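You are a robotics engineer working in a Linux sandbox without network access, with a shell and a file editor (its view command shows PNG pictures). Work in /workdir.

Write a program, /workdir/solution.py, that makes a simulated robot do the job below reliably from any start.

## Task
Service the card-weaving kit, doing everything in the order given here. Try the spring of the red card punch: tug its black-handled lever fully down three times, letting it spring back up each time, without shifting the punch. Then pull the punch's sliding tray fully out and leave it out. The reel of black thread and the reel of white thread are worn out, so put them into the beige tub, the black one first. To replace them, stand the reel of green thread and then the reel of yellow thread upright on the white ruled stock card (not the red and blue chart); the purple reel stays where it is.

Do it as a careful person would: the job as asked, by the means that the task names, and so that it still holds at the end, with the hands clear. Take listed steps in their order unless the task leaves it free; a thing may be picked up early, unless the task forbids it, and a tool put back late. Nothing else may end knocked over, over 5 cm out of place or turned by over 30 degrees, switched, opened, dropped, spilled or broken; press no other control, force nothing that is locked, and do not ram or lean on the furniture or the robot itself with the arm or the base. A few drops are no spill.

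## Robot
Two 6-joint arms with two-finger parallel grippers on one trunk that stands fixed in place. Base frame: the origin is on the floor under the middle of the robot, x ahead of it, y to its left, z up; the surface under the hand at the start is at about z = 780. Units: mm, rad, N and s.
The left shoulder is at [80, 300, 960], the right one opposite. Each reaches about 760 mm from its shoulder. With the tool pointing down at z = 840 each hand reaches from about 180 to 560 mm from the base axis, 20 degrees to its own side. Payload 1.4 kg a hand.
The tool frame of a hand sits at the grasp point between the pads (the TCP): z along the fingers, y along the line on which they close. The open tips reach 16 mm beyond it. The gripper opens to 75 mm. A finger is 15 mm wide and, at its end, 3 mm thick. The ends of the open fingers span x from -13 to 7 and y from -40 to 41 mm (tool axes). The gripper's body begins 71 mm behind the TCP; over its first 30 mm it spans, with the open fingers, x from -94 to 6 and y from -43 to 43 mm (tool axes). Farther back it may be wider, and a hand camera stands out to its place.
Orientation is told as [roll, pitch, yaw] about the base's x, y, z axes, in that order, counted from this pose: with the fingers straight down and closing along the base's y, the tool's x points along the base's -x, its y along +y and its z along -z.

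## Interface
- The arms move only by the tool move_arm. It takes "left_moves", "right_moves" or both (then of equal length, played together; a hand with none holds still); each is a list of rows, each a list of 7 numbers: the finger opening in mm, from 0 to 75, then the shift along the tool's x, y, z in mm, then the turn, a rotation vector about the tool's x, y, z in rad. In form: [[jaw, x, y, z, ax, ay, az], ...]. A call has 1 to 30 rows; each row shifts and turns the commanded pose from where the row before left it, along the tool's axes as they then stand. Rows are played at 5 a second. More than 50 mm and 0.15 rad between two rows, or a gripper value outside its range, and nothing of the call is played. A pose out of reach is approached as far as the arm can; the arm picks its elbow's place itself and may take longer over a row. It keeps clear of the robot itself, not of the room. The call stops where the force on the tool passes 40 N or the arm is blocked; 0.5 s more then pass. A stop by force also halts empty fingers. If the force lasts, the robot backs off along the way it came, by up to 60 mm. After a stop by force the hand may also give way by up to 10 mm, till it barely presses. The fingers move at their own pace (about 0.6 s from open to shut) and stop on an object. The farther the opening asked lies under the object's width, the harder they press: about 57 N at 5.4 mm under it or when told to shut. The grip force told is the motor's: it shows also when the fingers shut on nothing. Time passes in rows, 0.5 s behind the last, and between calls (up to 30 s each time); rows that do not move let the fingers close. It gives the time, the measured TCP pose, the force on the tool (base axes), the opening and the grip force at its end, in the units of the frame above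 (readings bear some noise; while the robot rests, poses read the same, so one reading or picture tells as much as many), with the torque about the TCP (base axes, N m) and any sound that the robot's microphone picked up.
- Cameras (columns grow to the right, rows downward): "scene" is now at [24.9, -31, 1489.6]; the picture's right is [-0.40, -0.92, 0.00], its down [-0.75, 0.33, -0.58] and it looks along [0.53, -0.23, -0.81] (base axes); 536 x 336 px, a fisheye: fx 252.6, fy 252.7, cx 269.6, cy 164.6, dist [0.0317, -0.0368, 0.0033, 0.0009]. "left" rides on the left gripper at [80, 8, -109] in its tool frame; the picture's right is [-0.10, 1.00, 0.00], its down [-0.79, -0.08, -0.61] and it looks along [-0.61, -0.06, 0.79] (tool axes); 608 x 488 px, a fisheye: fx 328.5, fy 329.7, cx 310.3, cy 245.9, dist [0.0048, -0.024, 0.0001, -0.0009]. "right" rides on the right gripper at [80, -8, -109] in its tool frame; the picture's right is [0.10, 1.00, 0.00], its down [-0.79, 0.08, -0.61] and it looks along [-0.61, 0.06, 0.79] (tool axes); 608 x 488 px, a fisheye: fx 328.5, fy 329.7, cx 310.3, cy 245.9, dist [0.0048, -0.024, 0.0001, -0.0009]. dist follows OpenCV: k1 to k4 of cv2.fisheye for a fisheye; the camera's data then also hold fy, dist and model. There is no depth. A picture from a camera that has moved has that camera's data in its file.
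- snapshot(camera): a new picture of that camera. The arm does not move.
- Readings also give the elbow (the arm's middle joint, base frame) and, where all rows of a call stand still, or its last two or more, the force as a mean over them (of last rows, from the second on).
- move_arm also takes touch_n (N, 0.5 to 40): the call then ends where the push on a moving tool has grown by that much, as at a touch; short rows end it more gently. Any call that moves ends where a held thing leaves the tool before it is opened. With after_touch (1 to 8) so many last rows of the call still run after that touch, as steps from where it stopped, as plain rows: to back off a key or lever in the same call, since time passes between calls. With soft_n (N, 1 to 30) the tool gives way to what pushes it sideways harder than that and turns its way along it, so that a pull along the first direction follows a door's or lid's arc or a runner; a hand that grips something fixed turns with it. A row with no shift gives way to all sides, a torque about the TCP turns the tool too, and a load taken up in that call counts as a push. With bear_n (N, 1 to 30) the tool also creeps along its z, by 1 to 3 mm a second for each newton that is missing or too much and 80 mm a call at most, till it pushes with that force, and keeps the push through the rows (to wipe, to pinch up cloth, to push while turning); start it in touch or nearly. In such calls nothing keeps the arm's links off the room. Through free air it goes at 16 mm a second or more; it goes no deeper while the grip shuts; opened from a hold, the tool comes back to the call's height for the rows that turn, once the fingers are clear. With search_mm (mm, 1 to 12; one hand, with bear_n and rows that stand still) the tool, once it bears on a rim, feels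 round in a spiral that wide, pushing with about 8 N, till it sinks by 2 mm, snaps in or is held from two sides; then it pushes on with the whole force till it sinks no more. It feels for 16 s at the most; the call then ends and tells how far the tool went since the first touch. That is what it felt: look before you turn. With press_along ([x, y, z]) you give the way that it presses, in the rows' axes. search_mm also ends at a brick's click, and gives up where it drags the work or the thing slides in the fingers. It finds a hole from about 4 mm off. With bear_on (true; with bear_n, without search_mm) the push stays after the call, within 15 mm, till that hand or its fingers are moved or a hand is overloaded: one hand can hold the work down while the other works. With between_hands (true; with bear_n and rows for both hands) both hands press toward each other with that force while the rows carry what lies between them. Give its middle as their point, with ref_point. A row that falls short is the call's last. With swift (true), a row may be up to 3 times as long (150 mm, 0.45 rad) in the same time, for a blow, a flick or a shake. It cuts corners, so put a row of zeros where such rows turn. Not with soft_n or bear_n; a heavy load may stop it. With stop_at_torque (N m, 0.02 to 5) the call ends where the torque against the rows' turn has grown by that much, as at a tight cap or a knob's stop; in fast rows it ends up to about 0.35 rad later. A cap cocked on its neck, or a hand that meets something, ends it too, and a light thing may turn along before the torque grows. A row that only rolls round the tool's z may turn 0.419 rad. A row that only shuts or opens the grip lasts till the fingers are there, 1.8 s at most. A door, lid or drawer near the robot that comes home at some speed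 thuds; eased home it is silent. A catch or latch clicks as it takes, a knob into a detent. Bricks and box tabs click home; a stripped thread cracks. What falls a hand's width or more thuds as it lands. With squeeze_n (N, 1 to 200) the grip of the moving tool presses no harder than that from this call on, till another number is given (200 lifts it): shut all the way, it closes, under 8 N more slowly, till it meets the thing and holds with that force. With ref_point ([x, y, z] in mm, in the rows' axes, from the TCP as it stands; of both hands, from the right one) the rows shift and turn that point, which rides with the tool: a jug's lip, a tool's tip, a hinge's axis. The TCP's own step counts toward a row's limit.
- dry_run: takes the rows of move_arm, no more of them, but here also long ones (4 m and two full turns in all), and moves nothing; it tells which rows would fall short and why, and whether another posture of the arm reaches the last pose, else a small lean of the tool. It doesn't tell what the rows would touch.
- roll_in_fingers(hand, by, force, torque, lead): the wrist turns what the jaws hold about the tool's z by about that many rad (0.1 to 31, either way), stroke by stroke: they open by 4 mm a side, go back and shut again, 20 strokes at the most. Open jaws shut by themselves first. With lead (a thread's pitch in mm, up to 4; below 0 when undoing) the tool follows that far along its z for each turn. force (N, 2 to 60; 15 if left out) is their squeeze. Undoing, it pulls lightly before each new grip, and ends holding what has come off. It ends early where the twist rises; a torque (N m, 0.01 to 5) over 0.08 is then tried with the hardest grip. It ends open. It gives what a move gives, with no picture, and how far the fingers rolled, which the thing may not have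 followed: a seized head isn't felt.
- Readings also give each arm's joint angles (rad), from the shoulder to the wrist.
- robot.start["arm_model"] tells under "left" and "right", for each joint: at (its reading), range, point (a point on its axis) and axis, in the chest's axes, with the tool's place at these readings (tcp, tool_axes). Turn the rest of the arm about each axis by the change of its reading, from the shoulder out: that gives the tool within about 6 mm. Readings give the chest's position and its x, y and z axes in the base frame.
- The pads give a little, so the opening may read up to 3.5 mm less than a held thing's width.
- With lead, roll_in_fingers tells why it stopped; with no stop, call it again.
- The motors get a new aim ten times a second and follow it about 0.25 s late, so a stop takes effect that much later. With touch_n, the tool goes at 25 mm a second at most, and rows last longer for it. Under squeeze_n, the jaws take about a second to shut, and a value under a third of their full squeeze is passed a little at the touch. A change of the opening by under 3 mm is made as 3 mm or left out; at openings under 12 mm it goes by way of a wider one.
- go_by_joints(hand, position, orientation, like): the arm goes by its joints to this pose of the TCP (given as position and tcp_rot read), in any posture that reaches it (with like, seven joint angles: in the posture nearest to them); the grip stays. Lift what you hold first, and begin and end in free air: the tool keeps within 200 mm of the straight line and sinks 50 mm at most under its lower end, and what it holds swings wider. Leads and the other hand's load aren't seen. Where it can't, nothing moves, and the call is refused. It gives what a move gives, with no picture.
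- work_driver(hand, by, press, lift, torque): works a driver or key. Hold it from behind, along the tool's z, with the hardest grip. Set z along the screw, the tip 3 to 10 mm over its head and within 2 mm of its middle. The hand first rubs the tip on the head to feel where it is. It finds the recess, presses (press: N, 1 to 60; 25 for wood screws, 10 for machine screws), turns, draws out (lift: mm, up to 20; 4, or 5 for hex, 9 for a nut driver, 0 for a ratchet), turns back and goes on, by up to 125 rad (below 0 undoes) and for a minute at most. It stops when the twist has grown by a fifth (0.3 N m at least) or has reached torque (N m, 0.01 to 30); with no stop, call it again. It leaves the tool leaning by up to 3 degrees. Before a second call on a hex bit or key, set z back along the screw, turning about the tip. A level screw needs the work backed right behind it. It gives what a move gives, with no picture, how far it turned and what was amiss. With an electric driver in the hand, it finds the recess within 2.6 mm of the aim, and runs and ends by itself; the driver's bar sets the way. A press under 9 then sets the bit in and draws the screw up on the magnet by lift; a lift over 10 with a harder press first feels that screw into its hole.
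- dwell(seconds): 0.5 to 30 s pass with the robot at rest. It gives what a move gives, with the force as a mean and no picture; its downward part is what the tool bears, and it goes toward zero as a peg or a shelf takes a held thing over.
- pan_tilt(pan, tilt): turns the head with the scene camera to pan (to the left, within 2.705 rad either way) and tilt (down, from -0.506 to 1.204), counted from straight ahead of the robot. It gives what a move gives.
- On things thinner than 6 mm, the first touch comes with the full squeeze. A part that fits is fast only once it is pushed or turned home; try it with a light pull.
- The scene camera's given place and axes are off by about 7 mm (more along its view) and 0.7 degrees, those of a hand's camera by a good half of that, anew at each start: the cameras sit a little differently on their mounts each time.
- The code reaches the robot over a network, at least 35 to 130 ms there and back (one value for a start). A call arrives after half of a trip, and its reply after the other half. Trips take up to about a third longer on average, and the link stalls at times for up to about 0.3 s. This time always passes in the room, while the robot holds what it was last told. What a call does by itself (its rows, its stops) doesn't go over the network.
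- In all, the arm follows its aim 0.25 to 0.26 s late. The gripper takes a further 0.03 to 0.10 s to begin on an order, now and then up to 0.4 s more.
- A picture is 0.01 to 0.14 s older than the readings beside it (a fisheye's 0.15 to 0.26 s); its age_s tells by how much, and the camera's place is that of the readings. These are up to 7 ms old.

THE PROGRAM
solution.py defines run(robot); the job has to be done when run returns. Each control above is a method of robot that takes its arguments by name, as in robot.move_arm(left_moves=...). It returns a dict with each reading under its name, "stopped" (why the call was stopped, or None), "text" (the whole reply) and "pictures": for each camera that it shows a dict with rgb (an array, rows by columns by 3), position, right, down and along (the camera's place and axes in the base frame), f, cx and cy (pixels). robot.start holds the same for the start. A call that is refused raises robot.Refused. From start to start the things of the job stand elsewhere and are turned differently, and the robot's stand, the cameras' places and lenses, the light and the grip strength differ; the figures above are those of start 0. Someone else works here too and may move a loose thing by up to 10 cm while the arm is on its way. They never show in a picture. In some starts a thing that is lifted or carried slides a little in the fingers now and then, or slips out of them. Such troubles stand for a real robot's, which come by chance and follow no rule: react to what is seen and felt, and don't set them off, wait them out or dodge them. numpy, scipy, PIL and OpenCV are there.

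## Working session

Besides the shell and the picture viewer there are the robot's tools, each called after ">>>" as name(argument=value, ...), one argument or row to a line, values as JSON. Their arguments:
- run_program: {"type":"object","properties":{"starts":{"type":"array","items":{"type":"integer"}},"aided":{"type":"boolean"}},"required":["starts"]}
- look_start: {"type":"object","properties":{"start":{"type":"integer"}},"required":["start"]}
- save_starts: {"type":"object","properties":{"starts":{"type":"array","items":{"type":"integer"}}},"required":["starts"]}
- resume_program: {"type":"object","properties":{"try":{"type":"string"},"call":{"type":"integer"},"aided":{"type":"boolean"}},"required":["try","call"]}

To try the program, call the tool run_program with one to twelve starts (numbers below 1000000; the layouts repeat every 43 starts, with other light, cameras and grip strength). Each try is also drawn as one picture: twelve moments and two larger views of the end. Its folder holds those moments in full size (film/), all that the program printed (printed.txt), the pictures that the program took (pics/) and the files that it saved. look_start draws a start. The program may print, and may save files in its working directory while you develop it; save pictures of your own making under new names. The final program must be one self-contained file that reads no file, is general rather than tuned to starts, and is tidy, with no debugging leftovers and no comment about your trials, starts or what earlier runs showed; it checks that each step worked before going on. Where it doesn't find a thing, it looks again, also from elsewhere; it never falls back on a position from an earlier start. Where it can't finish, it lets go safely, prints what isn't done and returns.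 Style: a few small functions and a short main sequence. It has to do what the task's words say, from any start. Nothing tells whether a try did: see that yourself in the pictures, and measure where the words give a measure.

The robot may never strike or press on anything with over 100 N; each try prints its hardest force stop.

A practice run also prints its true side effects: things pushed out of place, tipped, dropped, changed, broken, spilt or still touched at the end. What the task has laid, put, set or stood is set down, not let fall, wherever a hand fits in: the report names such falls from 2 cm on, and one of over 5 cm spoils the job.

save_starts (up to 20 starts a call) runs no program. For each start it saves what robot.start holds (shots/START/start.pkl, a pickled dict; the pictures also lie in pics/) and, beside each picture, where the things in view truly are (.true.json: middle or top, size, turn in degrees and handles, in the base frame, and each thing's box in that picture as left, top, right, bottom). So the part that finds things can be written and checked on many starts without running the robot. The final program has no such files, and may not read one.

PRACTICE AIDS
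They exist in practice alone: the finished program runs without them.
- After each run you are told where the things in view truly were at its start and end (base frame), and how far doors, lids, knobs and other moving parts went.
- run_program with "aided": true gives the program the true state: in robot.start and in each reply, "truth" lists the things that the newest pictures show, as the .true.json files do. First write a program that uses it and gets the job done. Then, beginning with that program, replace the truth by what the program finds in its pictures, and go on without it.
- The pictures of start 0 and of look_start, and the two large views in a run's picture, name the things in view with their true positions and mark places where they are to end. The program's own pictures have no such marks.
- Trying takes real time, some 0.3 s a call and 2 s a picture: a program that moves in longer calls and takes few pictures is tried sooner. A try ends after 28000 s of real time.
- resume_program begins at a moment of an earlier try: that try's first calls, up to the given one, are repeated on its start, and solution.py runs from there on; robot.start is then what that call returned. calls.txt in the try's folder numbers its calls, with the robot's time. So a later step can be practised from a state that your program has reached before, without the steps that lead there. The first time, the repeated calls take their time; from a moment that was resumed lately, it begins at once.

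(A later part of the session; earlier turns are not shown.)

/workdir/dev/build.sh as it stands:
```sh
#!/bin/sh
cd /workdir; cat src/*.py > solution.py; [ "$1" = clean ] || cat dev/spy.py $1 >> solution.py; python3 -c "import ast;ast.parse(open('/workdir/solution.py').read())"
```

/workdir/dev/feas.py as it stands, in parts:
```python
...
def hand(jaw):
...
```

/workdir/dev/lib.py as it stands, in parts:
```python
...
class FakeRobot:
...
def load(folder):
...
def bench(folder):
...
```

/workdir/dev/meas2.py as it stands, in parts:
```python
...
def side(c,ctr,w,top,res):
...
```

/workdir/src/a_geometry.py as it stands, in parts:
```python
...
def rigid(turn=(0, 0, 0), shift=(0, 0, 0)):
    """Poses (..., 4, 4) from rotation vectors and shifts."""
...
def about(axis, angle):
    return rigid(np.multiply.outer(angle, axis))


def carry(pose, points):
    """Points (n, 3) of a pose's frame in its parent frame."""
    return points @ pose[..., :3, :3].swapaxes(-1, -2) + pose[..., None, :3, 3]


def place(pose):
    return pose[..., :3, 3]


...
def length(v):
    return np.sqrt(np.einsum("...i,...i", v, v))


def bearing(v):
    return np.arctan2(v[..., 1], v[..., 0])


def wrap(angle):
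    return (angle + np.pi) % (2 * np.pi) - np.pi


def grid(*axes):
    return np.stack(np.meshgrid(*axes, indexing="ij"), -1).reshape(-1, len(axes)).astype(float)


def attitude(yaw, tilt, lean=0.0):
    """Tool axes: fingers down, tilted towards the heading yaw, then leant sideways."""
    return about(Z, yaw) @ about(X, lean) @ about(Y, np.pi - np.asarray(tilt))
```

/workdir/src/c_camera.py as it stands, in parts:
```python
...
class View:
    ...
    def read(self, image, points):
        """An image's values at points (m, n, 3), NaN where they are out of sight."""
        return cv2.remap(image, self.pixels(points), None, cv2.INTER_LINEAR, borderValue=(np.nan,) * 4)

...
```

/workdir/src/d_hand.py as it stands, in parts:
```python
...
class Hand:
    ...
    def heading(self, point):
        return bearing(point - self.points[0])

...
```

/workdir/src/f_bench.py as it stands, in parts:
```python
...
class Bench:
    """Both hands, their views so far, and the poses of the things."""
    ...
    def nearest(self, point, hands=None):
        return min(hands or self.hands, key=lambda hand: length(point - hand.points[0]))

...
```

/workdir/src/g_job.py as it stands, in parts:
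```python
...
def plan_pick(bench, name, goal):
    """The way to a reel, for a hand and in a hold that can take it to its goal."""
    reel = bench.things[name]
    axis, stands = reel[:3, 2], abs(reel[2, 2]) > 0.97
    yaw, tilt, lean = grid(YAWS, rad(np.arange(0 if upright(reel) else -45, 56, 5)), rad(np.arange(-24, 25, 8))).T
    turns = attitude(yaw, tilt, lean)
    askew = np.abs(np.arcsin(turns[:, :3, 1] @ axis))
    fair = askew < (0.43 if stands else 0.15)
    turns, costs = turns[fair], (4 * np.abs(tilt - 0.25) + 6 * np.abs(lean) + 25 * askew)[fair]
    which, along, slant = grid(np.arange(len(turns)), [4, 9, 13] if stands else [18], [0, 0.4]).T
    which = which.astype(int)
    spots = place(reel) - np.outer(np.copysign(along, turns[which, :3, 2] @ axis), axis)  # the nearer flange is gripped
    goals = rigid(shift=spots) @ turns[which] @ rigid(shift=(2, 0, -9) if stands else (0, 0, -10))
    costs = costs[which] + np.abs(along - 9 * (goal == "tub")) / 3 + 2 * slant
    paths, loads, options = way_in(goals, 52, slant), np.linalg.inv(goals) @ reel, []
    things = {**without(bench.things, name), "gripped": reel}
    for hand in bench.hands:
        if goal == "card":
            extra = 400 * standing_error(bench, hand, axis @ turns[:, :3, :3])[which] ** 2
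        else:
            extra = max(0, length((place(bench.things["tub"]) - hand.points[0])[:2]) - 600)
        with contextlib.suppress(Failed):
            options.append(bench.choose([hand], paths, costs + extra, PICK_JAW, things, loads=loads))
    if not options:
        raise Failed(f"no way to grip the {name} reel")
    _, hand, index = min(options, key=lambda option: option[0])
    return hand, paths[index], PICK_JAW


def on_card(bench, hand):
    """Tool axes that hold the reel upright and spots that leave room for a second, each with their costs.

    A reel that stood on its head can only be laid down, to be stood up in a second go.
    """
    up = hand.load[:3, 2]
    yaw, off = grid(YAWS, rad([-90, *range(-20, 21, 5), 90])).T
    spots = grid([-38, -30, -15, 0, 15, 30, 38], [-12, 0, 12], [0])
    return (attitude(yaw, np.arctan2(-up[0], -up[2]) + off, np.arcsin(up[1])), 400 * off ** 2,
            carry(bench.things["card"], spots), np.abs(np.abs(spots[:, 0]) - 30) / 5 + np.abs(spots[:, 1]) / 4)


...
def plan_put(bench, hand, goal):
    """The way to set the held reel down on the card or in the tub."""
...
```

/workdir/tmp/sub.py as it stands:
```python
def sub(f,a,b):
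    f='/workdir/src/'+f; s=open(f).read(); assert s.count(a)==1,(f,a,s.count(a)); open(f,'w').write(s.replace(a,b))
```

```bash
cd /workdir && cat dev/spy.py; echo ------; cat tmp/x.py; echo ------; cat tmp/drop.py; echo -----; cat dev/verdict.py; echo ----; cat dev/last.sh; echo ---; cat dev/lyplan.py; ls runs | tail -12
```

```text
# ---- development logging
import sys, time, pickle, traceback
np.set_printoptions(precision=1, suppress=True, linewidth=200)
_log = open('log.txt', 'w'); _S = dict(n=0, bench=None, pics=0, clock=0)
def L(*a): print(*a, file=_log, flush=True)
def _att(p, h):
    yaw = bearing(p[:3, 1]) - np.pi / 2; q = np.linalg.inv(about(Z, yaw)) @ p
    return f"{place(p)} y{np.degrees(wrap(yaw - h.heading(place(p)))):.0f} t{np.degrees(np.arctan2(-p[2,0], -p[2,2])):.0f} l{np.degrees(np.arcsin(p[2,1])):.0f}"
def _where():
    f = sys._getframe(2); names = []
    while f:
        n = f.f_code.co_name
        if n == 'run': break
        if n not in ('play', 'glide', 'call', 'retry', '<lambda>', 'wrapper'): names.append(n)
        f = f.f_back
    return '>'.join(names[::-1])
def _truth(r, h, q):
    out = ''
    for t in r.get('truth', ()):
        old = _S.setdefault('seen', {}).setdefault(t['name'], t['centre'])
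        if t['name'] in ('waste tub', 'bead dish', 'card punch', 'pasteboard stock card') and length(np.subtract(old, t['centre'])) > 1.5:
            out += f" MOVED {t['name']} {np.subtract(t['centre'], old)}"; _S['seen'][t['name']] = t['centre']
    reels = [t for t in r.get('truth', ()) if t['name'] == 'thread spool']
    if h.held and reels:
        est = h.tool(q) @ h.load; t = min(reels, key=lambda t: length(t['centre'] - place(est) + _S.get('gauge', 0)))
        if _S.get('heldname') != (h.held, id(h.load)): _S['heldname'] = (h.held, id(h.load)); _S['gauge'] = (place(est) - t['centre']) * (1, 1, 0)
        out += f" in hand {(t['centre'] + _S['gauge'] - place(est)) @ h.tool(q)[:3, :3]} tilt {t.get('tilt')}/{np.degrees(np.arccos(min(1, abs(est[2, 2])))):.0f} foot {t['foot_top_z'][0]:.0f}"
    return out
class _Spy:
    def __init__(s, robot): s._r = robot; s.start = robot.start; s.Refused = robot.Refused
    def __getattr__(s, name):
        def call(**k):
            r = getattr(s._r, name)(**k); _S['n'] += 1
            b = _S['bench']
            if name == 'snapshot':
                _S['pics'] += 1; L(f"#{_S['n']} picture {_S['pics']} {k['camera']} {_where()}")
                if 'truth' in r: _S.setdefault('truths', {})[_S['n']] = r['truth']
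            elif name == 'move_arm' and b:
                side = 'left' if 'left_moves' in k else 'right'; h = _S['hands'][side]; _S['clock'] = r['clock']
                q = np.array(r[side + '_joint angles'])[JOINTS] + h.slack
                L(f"#{_S['n']} {r['clock']:.0f}s {_where()} {side[0]} n{len(k[side + '_moves'])} {_att(h.tool(q), h)} F{np.array(r[side + '_wrist_force'])} w{r[side + '_gripper_width']} g{r[side + '_grip_force']}"
                  + (f" STOP {r['stopped']}" if r['stopped'] else '') + ''.join(' |' + l for l in r['text'].split('\n') if 'sound' in l.lower() or 'heard' in l.lower()) + _truth(r, h, q))
                if 'truth' in r: _S.setdefault('truths', {})[_S['n']] = r['truth']
            return r
        return call
def _patch(owner, name, after):
    old = getattr(owner, name) if isinstance(owner, type) else owner[name]
    def wrapper(*a, **k):
        t = time.process_time(); r = old(*a, **k); after(r, time.process_time() - t, *a, **k); return r
    setattr(owner, name, wrapper) if isinstance(owner, type) else owner.__setitem__(name, wrapper)
def _init(r, t, b, robot): _S['bench'] = b; _S['hands'] = {h.side: h for h in b.hands}
_patch(Bench, '__init__', _init)
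def _fit(r, t, name, views, poses, *a, **k):
    b = _S["bench"]; old = b.things.get(name.split()[-1])
    L(f"   fit {name} v{len(views)} n{len(poses)} {place(r[0])} yaw{np.degrees(bearing(r[0][:3,0])):.0f} up{r[0][2,2]:.2f} s{r[1]:.2f}" + (f" moved {place(r[0]) - place(old)}" if old is not None else '') + f" {t:.1f}s")
_patch(globals(), 'fit', _fit)
for _n in ('plan_lever', 'plan_tray', 'plan_pick', 'plan_put'):
    _patch(globals(), _n, lambda r, t, *a, _n=_n, **k: L(f"   {_n} {[x for x in a if isinstance(x, str)]} {r[0].side} {_att(r[1][0], r[0])} .. {_att(r[1][3], r[0])} .. {_att(r[1][-1], r[0])} {t:.1f}s"))
def _look(r, t, b, hand):
    r.log = dict(n=_S['n'], things=dict(b.things), tool=hand.tool(), load=hand.load, held=hand.held, pose=r.pose.copy())
    L(f"   view {len(b.views) - 1} ties {sum(x[0] is r for x in b.ties)} {t:.1f}s")
_patch(Bench, 'look', _look)
_patch(Bench, 'update', lambda r, t, b, name, *a, **k: L(f"   update {name} {r}") if name in ('lever', 'tray') else 0)
def _play(r, t, h, path, **k):
    _S.setdefault('plays', []).append(dict(n=_S['n'], side=h.side, aim=h.aim.copy(), q=h.q - h.slack, F=h.told('wrist_force'), T=h.told('torque'), where=_where()))
    L(f"      lag {1000 * (h.aim - h.q + h.slack)} T{h.told('torque') * 10}") if _S.get('verbose') and 'survey' not in _where() else 0
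_patch(Hand, 'play', _play); _S['verbose'] = 0
def _dump(name):
    b = _S['bench']; index = {id(v): i for i, v in enumerate(b.views)}
    views = [{**{k: x for k, x in v.__dict__.items() if k not in ('hand', 'tones', 'matches')}, 'side': v.hand.side} for v in b.views]
    for v in views: v['rgb'] = cv2.imencode('.png', v['rgb'])[1]; v['free'] = cv2.imencode('.png', v['free'])[1]
    hands = {s: {k: x for k, x in h.__dict__.items() if k not in ('robot', 'reading')} for s, h in _S['hands'].items()}
    rest = {k: x for k, x in b.__dict__.items() if k not in ('robot', 'views', 'ties', 'hands', 'working')}
    pickle.dump(dict(start=_S['start'], views=views, things=b.things, plays=_S.get('plays'), truths=_S.get('truths'), n=_S['n'], rest=rest, hands=hands,
                     sides=[h.side for h in b.hands], working=b.working and b.working.side,
                     ties=[(index[id(a)], index[id(c)], r, s) for a, c, r, s in b.ties]), open(name, 'wb'))
def _restore(robot, file):
    d = pickle.load(open(file, 'rb')); now = robot.start; robot.start = _S['start'] = d['start']; b = Bench(robot); H = _S['hands']
    for s, h in H.items(): h.__dict__.update(d['hands'][s]); h.reading = now
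    b.__dict__.update(d['rest']); b.hands = [H[s] for s in d['sides']]; b.working = H.get(d['working']); _S['n'] = d['n']
    for x in d['views']:
        v = View.__new__(View); v.__dict__.update(x); v.hand = H[x['side']]
        v.rgb = cv2.imdecode(x['rgb'], 1); v.free = cv2.imdecode(x['free'], 0); b.views.append(v)
    b.ties = [(b.views[a], b.views[c], r, s) for a, c, r, s in d['ties']]
    return b
def _mark(r, t, *a, **k):
    if _S.get('marks'): _dump(f"state{_S['n']}.pkl"); L(f"== state {_S['n']}")
_patch(Bench, 'explore', _mark); _patch(globals(), 'retry', _mark)
_run = run
def run(robot):
    t = time.process_time(); _S['start'] = robot.start
    try:
        _run(_Spy(robot))
    except Exception:
        print(traceback.format_exc()[-400:]); L(traceback.format_exc())
    print(f"calls {_S['n']} pictures {_S['pics']} cpu {time.process_time() - t:.0f} MB {__import__('resource').getrusage(0).ru_maxrss // 1024}")
    _dump('bench.pkl')
------
_S['marks']=1
def ang(h): return [x['now'] for x in h.reading.get('truth',()) if 'lever' in x['name'] or 'tray' in x['name']]
def _h(r,t,h,p,f,d,*a):
    s,u=between(h.nominal(h.q),h.nominal(h.aim))
    L(f"      HAUL f{f@d:.1f} lack{r:.1f} lag{length(s):.0f} est{np.degrees(lever_angle(_S['bench'],h)):.1f} {ang(h)} w{h.width()}")
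_patch(Hand,'haul',_h)
_patch(globals(),'best',lambda r,t,name,v,p: L(f"   best {name} {r[1]:.2f} {place(np.linalg.inv(_S['bench'].things[name])@r[0])}") if name in ('lever','tray') and len(p)>1 else 0)
------
_S['marks']=1; _S['dropped']={}; _play0=Hand.play; _dice=[]
def _drop(self, path, **o):
    if not _dice: _dice.append(np.random.default_rng(int(abs(_S['start']['right_position'][0]*1000+_S['start']['left_position'][1]*77))))
    if self.held and not o:
        left=_S['dropped'][self.held]=_S['dropped'].get(self.held,int(_dice[0].integers(4,7)))-1
        if left==0:
            k=int(_dice[0].integers(len(path)//2,len(path)+1)); L('== DROP',self.held)
            _play0(self,path[:k])
            if self.held in ('green','yellow') or _dice[0].random()<0.5:
                p=self.tool(); opts=np.array([rigid(shift=12*Z)@p@about(a,s) for a,s in ((Y,-0.75),(X,0.75),(X,-0.75))]); q,ok=self.solve(opts)
                ok&=self.room(_S['bench'].things,opts)>8
                if ok.any(): self.glide([q[_dice[0].choice(np.flatnonzero(ok))]],20)
            self.jaw=44; _play0(self,[self.aim]*3); self.jaw=0; _play0(self,[self.aim]*4)
            raise Failed('emulated slip of '+self.held)
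    _play0(self,path,**o)
Hand.play=_drop
_patch(Bench,'peer',lambda r,t,b,n: L(f"   peer {n} {r}"))
-----
# per-run summary from the logged truth: lever tugs, tray, reels, release heights, messages
import sys,pickle,re,numpy as np
for f in sys.argv[1:]:
    log=open(f+'/log.txt').read().split('\n'); out=[]
    try: d=pickle.load(open(f+'/bench.pkl','rb'))
    except Exception: print(f,'no dump'); continue
    ts=d['truths'] or {}; lev=[t['now'] for n in sorted(ts) for t in ts[n] if t['name']=='card punch lever']
    tugs=0; up=True
    for a in lev:
        if up and a>29.0: tugs+=1; up=False
        if a<2: up=True
    rel=[]; last=None
    for l in log:
        m=re.search(r'foot (\d+)',l)
        if 'let_go' in l and last: rel.append(last); last=None
        elif m: last=re.search(r'tilt (\S+) foot (\d+)',l).group(1,2)
    tray=[re.search(r'best tray (\S+) \[\s*(\S+)',l).group(1,2) for l in log if 'best tray' in l]
    moved=[l[l.index('MOVED'):][:50] for l in log if 'MOVED' in l]
    snd=[l[l.index('|'):][:60] for l in log if l.startswith('#') and '|' in l]
    print(f,'tugs',tugs,'| tray',tray[-1:], '| released',' '.join(f"{int(z)-780}mm/{t}" for t,z in rel),'|',moved,snd,'|',open(f+'/printed.txt').read().strip().replace('\n','; ')[:300])
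----
#!/bin/sh
# compact log of the newest run, continuation lines joined
cat $(ls -d /workdir/runs/${1:-*} | tail -1)/log.txt | grep -v "File\|\^" | sed 's/_run>//; s/tug_lever>//; s/ T\[.*//' | awk '/^      /{sub(/^ +/," "); printf "%s",$0; next}{printf "\n%s",$0}' | tr -s ' ' | cut -c1-230
---
exec(open('/workdir/dev/lib.py').read())
lab=pickle.load(open('/workdir/tmp/lylab.pkl','rb'))
def att(p,h):
    yaw = bearing(p[:3, 1]) - np.pi / 2; q = np.linalg.inv(about(Z, yaw)) @ p
    return f"{place(p)} y{np.degrees(wrap(yaw - h.heading(place(p)))):.0f} t{np.degrees(np.arctan2(-p[2,0], -p[2,2])):.0f} l{np.degrees(np.arcsin(p[2,1])):.0f}"
for run in ('050_start53','050_start57','050_start58','050_start59','051_start61','051_start62','051_start63'):
    d=pickle.load(open(f'/workdir/runs/{run}/bench.pkl','rb')); b=Bench(FakeRobot(d['start']))
    for h in b.hands: h.errors=d['hands'][h.side]['errors']
    for k,(n,pose),fl in [(k,x,f) for k,x in lab.items() for f in ((np.eye(4),FLIP,None) if x[0] in REELS[2:] else (np.eye(4),))]:
        pose=pose@fl if fl is not None else rigid(shift=place(pose)+7.5*Z)@FLIP
        if k[0]!=run or k[1][2]>796: continue
        b.things={m:p for m,p in d['things'].items() if run<'051' or m not in REELS}; b.things[n]=pose; goal='tub' if n in REELS[:2] else 'card'
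        if run=='050_start53' and n=='green': b.things['yellow']=d['views'][20]['log']['things']['yellow']
        t=time.time()
        try:
            h,path,_=plan_pick(b,n,goal); print(run,n,place(pose),f'axis {np.degrees(wrap(2*(bearing(pose[:3,2])-h.heading(place(pose))))/2):.0f}',h.side,att(path[-1],h),end=' -> ')
            h.held,h.load=n,np.linalg.inv(path[-1])@b.things.pop(n); h.jaw=0
            _,p2,_=plan_put(b,h,goal); print(att(p2[-1],h),f'lean {np.degrees(np.arccos(min(1,(p2[-1]@h.load)[2,2]))):.0f} {time.time()-t:.0f}s'); h.held=h.load=None
        except Failed as e: print(run,n,place(pose),e,{m:place(p) for m,p in b.things.items() if length(place(p-pose))<60})
050_start59
051_start60
051_start61
051_start62
051_start63
051_start64
052_start52
052_start53
052_start57
052_start59
052_start65
053_start65
```

```bash
cd /workdir && cat > tmp/e.py <<'E'
exec(open('tmp/sub.py').read())
sub('g_job.py','''    A reel that stood on its head can only be laid down, to be stood up in a second go.
    """
    up = hand.load[:3, 2]
    yaw, off = grid(YAWS, rad([-90, *range(-20, 21, 5), 90])).T
    spots = grid([-38, -30, -15, 0, 15, 30, 38], [-12, 0, 12], [0])
    return (attitude(yaw, np.arctan2(-up[0], -up[2]) + off, np.arcsin(up[1])), 400 * off ** 2,
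            carry(bench.things["card"], spots), np.abs(np.abs(spots[:, 0]) - 30) / 5 + np.abs(spots[:, 1]) / 4)
''','''    A fallen reel that the wrist cannot right at once is laid down with its top towards the arm, for a second go.
    """
    card, up = bench.things["card"], hand.load[:3, 2]
    yaw, off = grid(YAWS, rad([-90, *range(-10, 11, 5), 90])).T
    turns = attitude(yaw, np.arctan2(-up[0], -up[2]) + off, np.arcsin(up[1]))
    away = turns[:, :3, :3] @ up @ about(Z, hand.heading(place(card)))[:3, 0]
    spots = grid([-38, -30, -15, 0, 15, 30, 38], [-12, 0, 12], [0])
    return (turns, (400 + 8 * away) * off ** 2,
            carry(card, spots), np.abs(np.abs(spots[:, 0]) - 30) / 5 + np.abs(spots[:, 1]) / 4)
''')
E
python3 tmp/e.py && dev/build.sh clean && cat dev/lib.py && cat > dev/lyplan2.py <<'E'
exec(open('/workdir/dev/lib.py').read())
def att(p,h):
    yaw = bearing(p[:3, 1]) - np.pi / 2; q = np.linalg.inv(about(Z, yaw)) @ p
    return f"{place(p).round()} y{np.degrees(wrap(yaw - h.heading(place(p)))):.0f} t{np.degrees(np.arctan2(-p[2,0], -p[2,2])):.0f} l{np.degrees(np.arcsin(p[2,1])):.0f}"
import sys
for run in sys.argv[1:]:
    d=pickle.load(open(f'/workdir/runs/{run}/bench.pkl','rb')); b=Bench(FakeRobot(d['start']))
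    for h in b.hands: h.errors=d['hands'][h.side]['errors']
    card=d['things']['card']; hd=b.nearest(place(card)).heading(place(card))
    print(run,'card',place(card).round(),'reach',length((place(card)-b.nearest(place(card)).points[0])[:2]).round())
    for a in (0,45,90,180,None):
        pose=rigid((hd+rad(a))*Z,place(card)+14*Z)@about(Y,np.pi/2) if a is not None else rigid(shift=place(card)+21.5*Z)@FLIP
        b.things={m:p for m,p in d['things'].items() if m not in REELS[2:4]}; b.things['green']=pose; print('  ',a,end=': ')
        for go in range(3):
            try:
                h,path,_=plan_pick(b,'green','card'); print(h.side[0],att(path[-1],h)[-16:],end=' -> ')
                h.held,h.load='green',np.linalg.inv(path[-1])@b.things.pop('green'); h.jaw=0
                _,p2,_=plan_put(b,h,'card'); p=b.things['green']=p2[-1]@h.load; h.held=h.load=None
                lean=np.degrees(np.arccos(min(1,p[2,2]))); print(att(p2[-1],h)[-16:],f'lean {lean:.0f} ax {np.degrees(wrap(bearing(p[:3,2])-hd)):.0f}',end=' || ')
                if lean<30: break
            except Failed as e: print(e,end=''); h.held=h.load=None; break
        print()
E
timeout 550 python3 dev/lyplan2.py 050_start53 050_start57 050_start58 050_start59 051_start61
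```

```text
import sys, pickle, glob, time, json, os
sys.path.insert(0,'/workdir/dev')
from mont import mont
def source(*names):
    return ''.join(open(f).read() for f in sorted(glob.glob('/workdir/src/*.py')) if not names or os.path.basename(f)[0] in names)
exec(source()); from scipy.optimize import least_squares
np.set_printoptions(precision=2, suppress=True, linewidth=170)
class FakeRobot:
    def __init__(s,start): s.start=start
class Data: pass
def load(folder):
    d=pickle.load(open(folder+'/data.pkl','rb')); D=Data(); D.raw=d
    D.robot=FakeRobot(d['start'])
    D.hands={s:Hand(D.robot,s) for s in ('right','left')}
    for s,h in D.hands.items(): h.errors=d['hands'][s]['errors']; h.tips=d['hands'][s]['tips']
    def mk(x):
        v=View.__new__(View); v.__dict__.update(x)
        if x['side']!='scene': v.hand=D.hands[x['side']]
        return v
    D.views=[mk(x) for x in d['views']]; D.scene=[mk(x) for x in d['scene']]
    D.ties=[(D.views[a],D.views[b],r,s) for a,b,r,s in d['ties']]
    D.truth=list(d['truth'])
    n=int(folder.split('start')[-1])
    for f in glob.glob(f'/workdir/shots/{n}/pics/*.true.json'):
        for t in json.load(open(f))['things']:
            if not any(u['name']==t['name'] and length(np.subtract(u['centre'],t['centre']))<5 for u in D.truth): D.truth.append(t)
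    T={}
    by=lambda n:[t for t in D.truth if t['name']==n]
    t=by('card punch lever')[0]
    yaw=np.arctan2(t['axis'][0],-t['axis'][1])
    T['punch']=rigid(shift=[*t['pivot'][:2],TABLE])@about(Z,yaw)@rigid(shift=-120*X)
    for n,k in (('waste tub','tub'),('bead dish','dish'),('pasteboard stock card','card')):
        if by(n): t=by(n)[0]; T[k]=rigid(Z*rad(t['yaw'] if k=='card' else 0),[*t['centre'][:2],TABLE])
    T.setdefault('dish',T['punch']@rigid(shift=[-40,-230,0]))
    D.T=T; D.reels=[np.array([*t['centre'][:2],np.mean(t['foot_top_z'])]) for t in by('thread spool')]
    return D
def dots(v,pts,im,col,s=1):
    for u in v.pixels(np.asarray(pts,float)):
        if abs(u).max()<2000: cv2.circle(im,tuple(np.round((u+.5)*s*16-8).astype(int)),10,col,-1,cv2.LINE_AA,4)
def truth_things(D,f):
    G=pickle.load(open(f+'/gauge.pkl','rb')) if os.path.exists(f+'/gauge.pkl') else np.eye(4)
    T={k:G@p for k,p in D.T.items()}; R=carry(G,np.array(D.reels)); loc=carry(np.linalg.inv(T['punch']),R)
    rest=sorted([i for i in range(len(R)) if loc[i,2]<23 and length(loc[i,:2]-[-150,-530])>5],key=lambda i:-loc[i,1])
    for i,c in enumerate(R):
        name=('black' if loc[i,1]>-230 else 'white') if loc[i,2]>23 else 'purple' if i not in rest else ['green','yellow'][rest.index(i)]
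        T[name]=rigid(shift=c)
    T['lever']=T['punch']@lever_frame(0); T['tray']=T['punch']@rigid(shift=TAB)
    return T
def bench(folder):
    d=pickle.load(open(folder+'/bench.pkl','rb')); b=Bench(FakeRobot(d['start'])); b.raw=d
    H={h.side:h for h in b.hands}
    for s,h in H.items(): h.errors=d['hands'][s]['errors']; h.tips=d['hands'][s]['tips']
    for x in d['views']:
        v=View.__new__(View); v.__dict__.update(x); v.hand=H[x['side']]
        v.rgb=cv2.imdecode(x['rgb'],1); v.free=cv2.imdecode(x['free'],0); v.find_tones(300); b.views.append(v)
    b.ties=[(b.views[a],b.views[c],r,s) for a,c,r,s in d['ties']]; b.things=d['things']; b.H=H
    return b
COLS=[(0,255,0),(0,0,255),(255,255,0),(255,0,255),(0,255,255),(255,128,0)]
def draw(v,things,s=1.0,gamma=0.7,crop=None,terms=None):
    im=(255*(v.rgb[...,::-1]/255.)**gamma).astype(np.uint8); im=cv2.resize(im,None,fx=s,fy=s,interpolation=cv2.INTER_CUBIC)
    for n,p in things.items():
        for k,t in enumerate(PATTERNS.get(n,[])):
            if terms is None or k in terms: dots(v,carry(p,t[1]),im,COLS[k],s)
    if crop is not None:
        c,r=crop; u=(v.pixels(np.array([c],float))[0]*s).astype(int); r=int(r*s)
        im=cv2.copyMakeBorder(im,2*r,2*r,2*r,2*r,cv2.BORDER_CONSTANT); u=np.clip(u,-r,np.array(im.shape[1::-1])-3*r)
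        im=im[u[1]+r:u[1]+3*r,u[0]+r:u[0]+3*r]
    return np.ascontiguousarray(im[::-1,::-1])
LYING = about(Z, np.arange(12) * np.pi / 12) @ about(Y, np.pi / 2)
050_start53 card [ 485. -189.  780.] reach 439.0
   0: r  804.] y-5 t0 l0 -> 804.] y111 t0 l5 lean 90 ax 120 || r 2.] y110 t-40 l0 -> 826.] y-2 t50 l5 lean 0 ax 171 || 
   45: r 4.] y43 t-15 l-8 -> ] y-120 t-15 l-0 lean 90 ax -125 || r .] y-119 t-40 l0 -> 26.] y-2 t50 l-0 lean 0 ax 151 || 
   90: r 02.] y92 t-40 l0 -> 26.] y-2 t50 l-5 lean 0 ax 179 || 
   180: r 801.] y-5 t45 l0 -> 7.] y87 t-45 l-5 lean 0 ax -89 || 
   None: r 818.] y-5 t55 l0 -> 2.] y76 t-35 l-0 lean 90 ax -105 || r 1.] y-99 t-40 l0 -> 826.] y-2 t50 l0 lean 0 ax 176 || 
050_start57 card [465. -88. 780.] reach 457.0
   0: r . 804.] y2 t0 l0 -> 4.] y-112 t0 l-2 lean 90 ax -120 || r .] y-111 t-40 l0 -> 26.] y-1 t50 l-2 lean 0 ax 175 || 
   45: l 02.] y-69 t40 l0 -> ] y-107 t-50 l-3 lean 0 ax -163 || 
   90: l 01.] y-17 t45 l0 -> .] y-107 t-45 l2 lean 0 ax -7 || 
   180: r  801.] y2 t45 l0 -> 27.] y98 t-45 l2 lean 0 ax -84 || 
   None: r  818.] y2 t55 l0 -> 3.] y84 t-35 l-0 lean 90 ax -98 || r 801.] y89 t45 l0 -> 7.] y95 t-45 l-0 lean 0 ax -80 || 
050_start58 card [378. -49. 780.] reach 405.0
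   0: l 02.] y-95 t40 l0 -> 6.] y-98 t-50 l2 lean 0 ax 164 || 
   45: l 01.] y-45 t45 l0 -> 7.] y-95 t-45 l7 lean 0 ax 3 || 
   90: l 801.] y-3 t45 l0 -> 7.] y-95 t-45 l2 lean 0 ax 14 || 
   180: r  801.] y2 t45 l0 -> 7.] y-88 t-45 l2 lean 0 ax 118 || 
   None: r  818.] y2 t55 l0 -> .] y-67 t-35 l-0 lean 90 ax 112 || l 801.] y22 t45 l0 -> 7.] y90 t-45 l-0 lean 0 ax 137 || 
050_start59 card [ 512. -154.  780.] reach 474.0
   0: r  804.] y2 t0 l-8 -> 04.] y112 t0 l-2 lean 90 ax 110 || r 2.] y107 t-40 l0 -> 826.] y0 t50 l-2 lean 0 ax -175 || 
   45: r .] y50 t-15 l-16 -> ] y-118 t-13 l-7 lean 89 ax -125 || r 801.] y53 t45 l0 -> 7.] y99 t-44 l-3 lean 0 ax -85 || 
   90: r 02.] y89 t-40 l0 -> 826.] y0 t50 l-2 lean 0 ax -135 || 
   180: r  801.] y2 t45 l0 -> 27.] y99 t-45 l2 lean 0 ax -84 || 
   None: r  818.] y2 t55 l0 -> 2.] y88 t-35 l-0 lean 90 ax -88 || r 4.] y-87 t-10 l0 -> .] y118 t-10 l-0 lean 90 ax 122 || r 1.] y117 t-40 l0 -> 826.] y0 t50 l-0 lean 0 ax -169 || 
051_start61 card [ 470. -133.  780.] reach 442.0
   0: r  804.] y-2 t0 l8 -> 804.] y115 t0 l2 lean 90 ax 120 || l  801.] y5 t45 l0 -> ] y-114 t-45 l-2 lean 0 ax -3 || 
   45: no way to grip the green reel
   90: r 04.] y-90 t0 l-8 -> 4.] y-17 t-0 l-2 lean 90 ax 160 || r 01.] y-18 t45 l0 -> 7.] y93 t-45 l-2 lean 0 ax -82 || 
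   180: r 801.] y-2 t45 l0 -> 7.] y93 t-45 l-2 lean 0 ax -85 || 
   None: r 818.] y-2 t55 l0 -> 2.] y82 t-35 l-0 lean 90 ax -92 || r 804.] y-98 t0 l0 -> 4.] y-109 t0 l-0 lean 90 ax -112 || r 801.] y76 t40 l0 -> 6.] y103 t-50 l0 lean 0 ax 170 || <string>:1214: RuntimeWarning: invalid value encountered in arcsin
```

```bash
cd /workdir && cat > tmp/e.py <<'E'
exec(open('tmp/sub.py').read())
sub('g_job.py','askew = np.abs(np.arcsin(turns[:, :3, 1] @ axis))','askew = np.abs(turns[:, :3, 1] @ axis)')
sub('g_job.py','fair = askew < (0.43 if stands else 0.15)','fair = askew < (0.42 if stands else 0.15)')
E
python3 tmp/e.py && dev/build.sh tmp/x.py
```

```text
(no output)
```

>>> run_program(
  starts=[64,66,67,68,69],
  aided=true,
)

```text
start 64: the program ran to its end; ended at 658 s after 373 calls; force stops 0; side effects: none; picture: runs/054_start64/film.png
truly, at the start (base frame, mm): card punch lever middle [717.0, 110.0, 932.0], turned to -0.0 degrees (shut 0.0, open 36.0); card punch tray middle [709.0, 110.0, 801.0], slid to 0.0 (shut 0.0, open 120.0); thread spool middle [640.0, -104.0, 805.0], turned -90.0 degrees; waste tub middle [593.0, -303.0, 828.0], turned -161.0 degrees; thread spool middle [640.0, -136.0, 805.0], turned -90.0 degrees; thread spool middle [579.0, 21.0, 801.0], turned 172.0 degrees; pasteboard stock card middle [507.0, -86.0, 780.0], turned -43.0 degrees; thread spool middle [464.0, -300.0, 801.0], turned -141.0 degrees; thread spool middle [530.0, -420.0, 801.0], turned -90.0 degrees; ink pad middle [520.0, 500.0, 788.0], turned -90.0 degrees; sponge middle [650.0, 350.0, 796.0]; bead dish middle [640.0, -120.0, 796.0], turned -90.0 degrees; rubber stamp middle [680.0, 520.0, 819.0], turned -90.0 degrees; card punch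 middle [680.0, 110.0, 827.0], turned -90.0 degrees; threading chart middle [783.0, -230.0, 780.0], its own corners [[727.0, -140.0, 780.0], [721.0, -315.0, 780.0], [839.0, -320.0, 780.0], [845.0, -144.0, 780.0]], 100% lying open; green card blank middle [790.0, 425.0, 780.0], turned -95.0 degrees
truly, at the end (base frame, mm): card punch lever middle [717.0, 110.0, 932.0], turned to -0.0 degrees (shut 0.0, open 36.0); card punch tray middle [589.0, 110.0, 801.0], slid to 120.0 (shut 0.0, open 120.0); thread spool middle [619.0, -293.0, 805.0], turned -33.0 degrees; waste tub middle [593.0, -303.0, 828.0], turned -161.0 degrees; thread spool middle [490.0, -70.0, 802.0], turned -177.0 degrees; pasteboard stock card middle [506.0, -85.0, 780.0], turned -43.0 degrees; thread spool middle [528.0, -102.0, 802.0], turned -101.0 degrees; thread spool middle [530.0, -420.0, 801.0], turned -90.0 degrees; ink pad middle [520.0, 500.0, 788.0], turned -90.0 degrees; sponge middle [650.0, 350.0, 796.0]; rubber stamp middle [680.0, 520.0, 819.0], turned -90.0 degrees
truly, parts that move: card punch lever turns from 0 (shut) to 36 (open) degrees: -0 at the start, -0 to 29.4 on the way, -0 at the end; card punch tray slides from 0 (shut) to 120 (open) mm: 0 at the start, 0 to 120 on the way, 120 at the end; card punch ram slides from 0 (shut) to 10 (open) mm: -0 at the start, -0 to 8 on the way, -0 at the end; bead box lid turns from 0 (shut) to 170 (open) degrees: -0 at the start, -0 to -0 on the way, -0 at the end
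calls 373 pictures 58 cpu 85 MB 475

start 66: the program ran to its end; ended at 660 s after 372 calls; force stops 0; side effects: none; picture: runs/054_start66/film.png
truly, at the start (base frame, mm): card punch lever middle [717.0, 110.0, 932.0], turned to -0.0 degrees (shut 0.0, open 36.0); card punch tray middle [709.0, 110.0, 801.0], slid to 0.0 (shut 0.0, open 120.0); thread spool middle [640.0, -104.0, 805.0], turned -90.0 degrees; waste tub middle [656.0, -280.0, 828.0], turned -134.0 degrees; thread spool middle [640.0, -136.0, 805.0], turned -90.0 degrees; thread spool middle [438.0, 19.0, 801.0], turned -90.0 degrees; pasteboard stock card middle [485.0, -75.0, 780.0], turned 158.0 degrees; thread spool middle [492.0, -319.0, 801.0], turned 160.0 degrees; thread spool middle [530.0, -420.0, 801.0], turned -90.0 degrees; ink pad middle [520.0, 500.0, 788.0], turned -90.0 degrees; sponge middle [650.0, 350.0, 796.0]; bead dish middle [640.0, -120.0, 796.0], turned -90.0 degrees; rubber stamp middle [680.0, 520.0, 819.0], turned -90.0 degrees; card punch middle [680.0, 110.0, 827.0], turned -90.0 degrees; threading chart middle [783.0, -230.0, 780.0], its own corners [[727.0, -140.0, 780.0], [721.0, -315.0, 780.0], [839.0, -320.0, 780.0], [845.0, -144.0, 780.0]], 100% lying open; green card blank middle [790.0, 425.0, 780.0], turned -95.0 degrees
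truly, at the end (base frame, mm): card punch lever middle [717.0, 110.0, 932.0], turned to -0.0 degrees (shut 0.0, open 36.0); card punch tray middle [589.0, 110.0, 801.0], slid to 120.0 (shut 0.0, open 120.0); waste tub middle [656.0, -280.0, 828.0], turned -134.0 degrees; thread spool middle [681.0, -297.0, 805.0], turned -164.0 degrees; thread spool middle [459.0, -62.0, 802.0], turned -100.0 degrees; pasteboard stock card middle [485.0, -75.0, 780.0], turned 158.0 degrees; thread spool middle [512.0, -86.0, 802.0], turned 175.0 degrees; thread spool middle [530.0, -420.0, 801.0], turned -90.0 degrees; ink pad middle [520.0, 500.0, 788.0], turned -90.0 degrees; sponge middle [650.0, 350.0, 796.0]; rubber stamp middle [680.0, 520.0, 819.0], turned -90.0 degrees
truly, parts that move: card punch lever turns from 0 (shut) to 36 (open) degrees: -0 at the start, -0 to 29.4 on the way, -0 at the end; card punch tray slides from 0 (shut) to 120 (open) mm: 0 at the start, 0 to 120 on the way, 120 at the end; card punch ram slides from 0 (shut) to 10 (open) mm: -0 at the start, -0 to 8 on the way, -0 at the end; bead box lid turns from 0 (shut) to 170 (open) degrees: -0 at the start, -0 to -0 on the way, -0 at the end
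calls 372 pictures 55 cpu 79 MB 506

start 67: the program ran to its end; ended at 803 s after 463 calls; force stops 3, the hardest at 40 N; side effects: none; picture: runs/054_start67/film.png
truly, at the start (base frame, mm): card punch lever middle [767.0, 60.0, 932.0], turned to -0.0 degrees (shut 0.0, open 36.0); card punch tray middle [759.0, 60.0, 801.0], slid to 0.0 (shut 0.0, open 120.0); thread spool middle [690.0, -154.0, 805.0], turned -90.0 degrees; waste tub middle [700.0, -418.0, 828.0], turned -2.0 degrees; thread spool middle [690.0, -186.0, 805.0], turned -90.0 degrees; thread spool middle [501.0, 82.0, 801.0], turned 134.0 degrees; pasteboard stock card middle [543.0, -139.0, 780.0], turned 140.0 degrees; thread spool middle [516.0, -355.0, 801.0], turned -166.0 degrees; ink pad middle [570.0, 450.0, 788.0], turned -90.0 degrees; thread spool middle [580.0, -470.0, 801.0], turned -90.0 degrees; sponge middle [700.0, 300.0, 796.0]; bead dish middle [690.0, -170.0, 796.0], turned -90.0 degrees; rubber stamp middle [730.0, 470.0, 819.0], turned -90.0 degrees; threading chart middle [833.0, -280.0, 780.0], its own corners [[777.0, -190.0, 780.0], [771.0, -365.0, 780.0], [889.0, -370.0, 780.0], [895.0, -194.0, 780.0]], 100% lying open
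truly, at the end (base frame, mm): card punch lever middle [766.0, 60.0, 932.0], turned to -0.0 degrees (shut 0.0, open 36.0); card punch tray middle [638.0, 62.0, 801.0], slid to 119.9 (shut 0.0, open 120.0); waste tub middle [701.0, -418.0, 828.0], turned -2.0 degrees; thread spool middle [524.0, -118.0, 802.0], turned 114.0 degrees; pasteboard stock card middle [543.0, -139.0, 780.0], turned 140.0 degrees; thread spool middle [565.0, -159.0, 802.0], turned -146.0 degrees; ink pad middle [570.0, 450.0, 788.0], turned -90.0 degrees; thread spool middle [580.0, -470.0, 801.0], turned -90.0 degrees
truly, parts that move: card punch lever turns from 0 (shut) to 36 (open) degrees: -0 at the start, -0 to 29.4 on the way, -0 at the end; card punch tray slides from 0 (shut) to 120 (open) mm: 0 at the start, 0 to 120 on the way, 119.9 at the end; bead box lid turns from 0 (shut) to 170 (open) degrees: -0 at the start, -0 to -0 on the way, -0 at the end; card punch ram slides from 0 (shut) to 10 (open) mm: -0 at the start, -0 to 8 on the way, -0 at the end
the left arm stopped: stopped in row 1 (left hand): the force on the tool passed its limit at 40 N (the readings are from after the stop); the commanded pose is now the measured one
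the left arm stopped: stopped in row 1 (left hand): the force on the tool passed its limit at 40 N (the readings are from after the stop); the commanded pose is now the measured one
the left arm stopped: stopped in row 1 (left hand): the force on the tool passed its limit at 40 N (the readings are from after the stop); the commanded pose is now the measured one
calls 463 pictures 75 cpu 115 MB 611

start 68: the program ran to its end; ended at 641 s after 371 calls; force stops 0; side effects: none; picture: runs/054_start68/film.png
truly, at the start (base frame, mm): card punch lever middle [717.0, 110.0, 932.0], turned to -0.0 degrees (shut 0.0, open 36.0); card punch tray middle [709.0, 110.0, 801.0], slid to 0.0 (shut 0.0, open 120.0); thread spool middle [640.0, -104.0, 805.0], turned -90.0 degrees; waste tub middle [659.0, -425.0, 828.0], turned 145.0 degrees; thread spool middle [640.0, -136.0, 805.0], turned -90.0 degrees; thread spool middle [436.0, 56.0, 801.0], turned -24.0 degrees; pasteboard stock card middle [472.0, -242.0, 780.0], turned 134.0 degrees; thread spool middle [444.0, -349.0, 801.0], turned -78.0 degrees; ink pad middle [520.0, 500.0, 788.0], turned -90.0 degrees; sponge middle [650.0, 350.0, 796.0]; bead dish middle [640.0, -120.0, 796.0], turned -90.0 degrees; rubber stamp middle [680.0, 520.0, 819.0], turned -90.0 degrees; card punch middle [680.0, 110.0, 827.0], turned -90.0 degrees; threading chart middle [783.0, -230.0, 780.0], its own corners [[727.0, -140.0, 780.0], [721.0, -315.0, 780.0], [839.0, -320.0, 780.0], [845.0, -144.0, 780.0]], 100% lying open; green card blank middle [790.0, 425.0, 780.0], turned -95.0 degrees; card punch ram middle [779.0, 110.0, 839.0], slid to -0.0 (shut 0.0, open 10.0)
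truly, at the end (base frame, mm): card punch lever middle [717.0, 110.0, 932.0], turned to -0.0 degrees (shut 0.0, open 36.0); card punch tray middle [589.0, 110.0, 801.0], slid to 120.0 (shut 0.0, open 120.0); waste tub middle [659.0, -425.0, 828.0], turned 145.0 degrees; thread spool middle [454.0, -219.0, 802.0], turned -55.0 degrees; pasteboard stock card middle [472.0, -242.0, 780.0], turned 134.0 degrees; thread spool middle [494.0, -260.0, 802.0], turned -57.0 degrees; thread spool middle [530.0, -420.0, 801.0], turned -90.0 degrees; ink pad middle [520.0, 500.0, 788.0], turned -90.0 degrees; sponge middle [650.0, 350.0, 796.0]; rubber stamp middle [680.0, 520.0, 819.0], turned -90.0 degrees
truly, parts that move: card punch lever turns from 0 (shut) to 36 (open) degrees: -0 at the start, -0 to 29.4 on the way, -0 at the end; card punch tray slides from 0 (shut) to 120 (open) mm: 0 at the start, 0 to 120 on the way, 120 at the end; card punch ram slides from 0 (shut) to 10 (open) mm: -0 at the start, -0 to 8 on the way, -0 at the end; bead box lid turns from 0 (shut) to 170 (open) degrees: -0 at the start, -0 to -0 on the way, -0 at the end
calls 371 pictures 54 cpu 78 MB 495

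start 69: the program ran to its end; ended at 672 s after 384 calls; force stops 0; side effects: none; picture: runs/054_start69/film.png
truly, at the start (base frame, mm): card punch lever middle [717.0, 110.0, 932.0], turned to -0.0 degrees (shut 0.0, open 36.0); card punch tray middle [709.0, 110.0, 801.0], slid to 0.0 (shut 0.0, open 120.0); thread spool middle [640.0, -104.0, 805.0], turned -90.0 degrees; waste tub middle [609.0, -329.0, 828.0], turned -177.0 degrees; thread spool middle [640.0, -136.0, 805.0], turned -90.0 degrees; thread spool middle [608.0, 1.0, 801.0], turned 115.0 degrees; pasteboard stock card middle [527.0, -82.0, 780.0], turned -99.0 degrees; thread spool middle [431.0, -151.0, 801.0], turned 87.0 degrees; thread spool middle [530.0, -420.0, 801.0], turned -90.0 degrees; ink pad middle [520.0, 500.0, 788.0], turned -90.0 degrees; sponge middle [650.0, 350.0, 796.0]; bead dish middle [640.0, -120.0, 796.0], turned -90.0 degrees; rubber stamp middle [680.0, 520.0, 819.0], turned -90.0 degrees; card punch middle [680.0, 110.0, 827.0], turned -90.0 degrees; threading chart middle [783.0, -230.0, 780.0], its own corners [[727.0, -140.0, 780.0], [721.0, -315.0, 780.0], [839.0, -320.0, 780.0], [845.0, -144.0, 780.0]], 100% lying open; green card blank middle [790.0, 425.0, 780.0], turned -95.0 degrees
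truly, at the end (base frame, mm): card punch lever middle [717.0, 110.0, 932.0], turned to -0.0 degrees (shut 0.0, open 36.0); card punch tray middle [589.0, 110.0, 801.0], slid to 120.0 (shut 0.0, open 120.0); thread spool middle [629.0, -323.0, 805.0], turned -55.0 degrees; waste tub middle [609.0, -329.0, 828.0], turned -177.0 degrees; thread spool middle [529.0, -108.0, 802.0], turned 103.0 degrees; pasteboard stock card middle [528.0, -82.0, 780.0], turned -99.0 degrees; thread spool middle [535.0, -48.0, 802.0], turned 106.0 degrees; thread spool middle [530.0, -420.0, 801.0], turned -90.0 degrees; ink pad middle [520.0, 500.0, 788.0], turned -90.0 degrees; sponge middle [650.0, 350.0, 796.0]; rubber stamp middle [680.0, 520.0, 819.0], turned -90.0 degrees
truly, parts that move: card punch lever turns from 0 (shut) to 36 (open) degrees: -0 at the start, -0 to 29.4 on the way, -0 at the end; card punch tray slides from 0 (shut) to 120 (open) mm: 0 at the start, 0 to 120 on the way, 120 at the end; card punch ram slides from 0 (shut) to 10 (open) mm: -0 at the start, -0 to 8 on the way, -0 at the end; bead box lid turns from 0 (shut) to 170 (open) degrees: -0 at the start, -0 to -0 on the way, -0 at the end
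calls 384 pictures 54 cpu 74 MB 472
```

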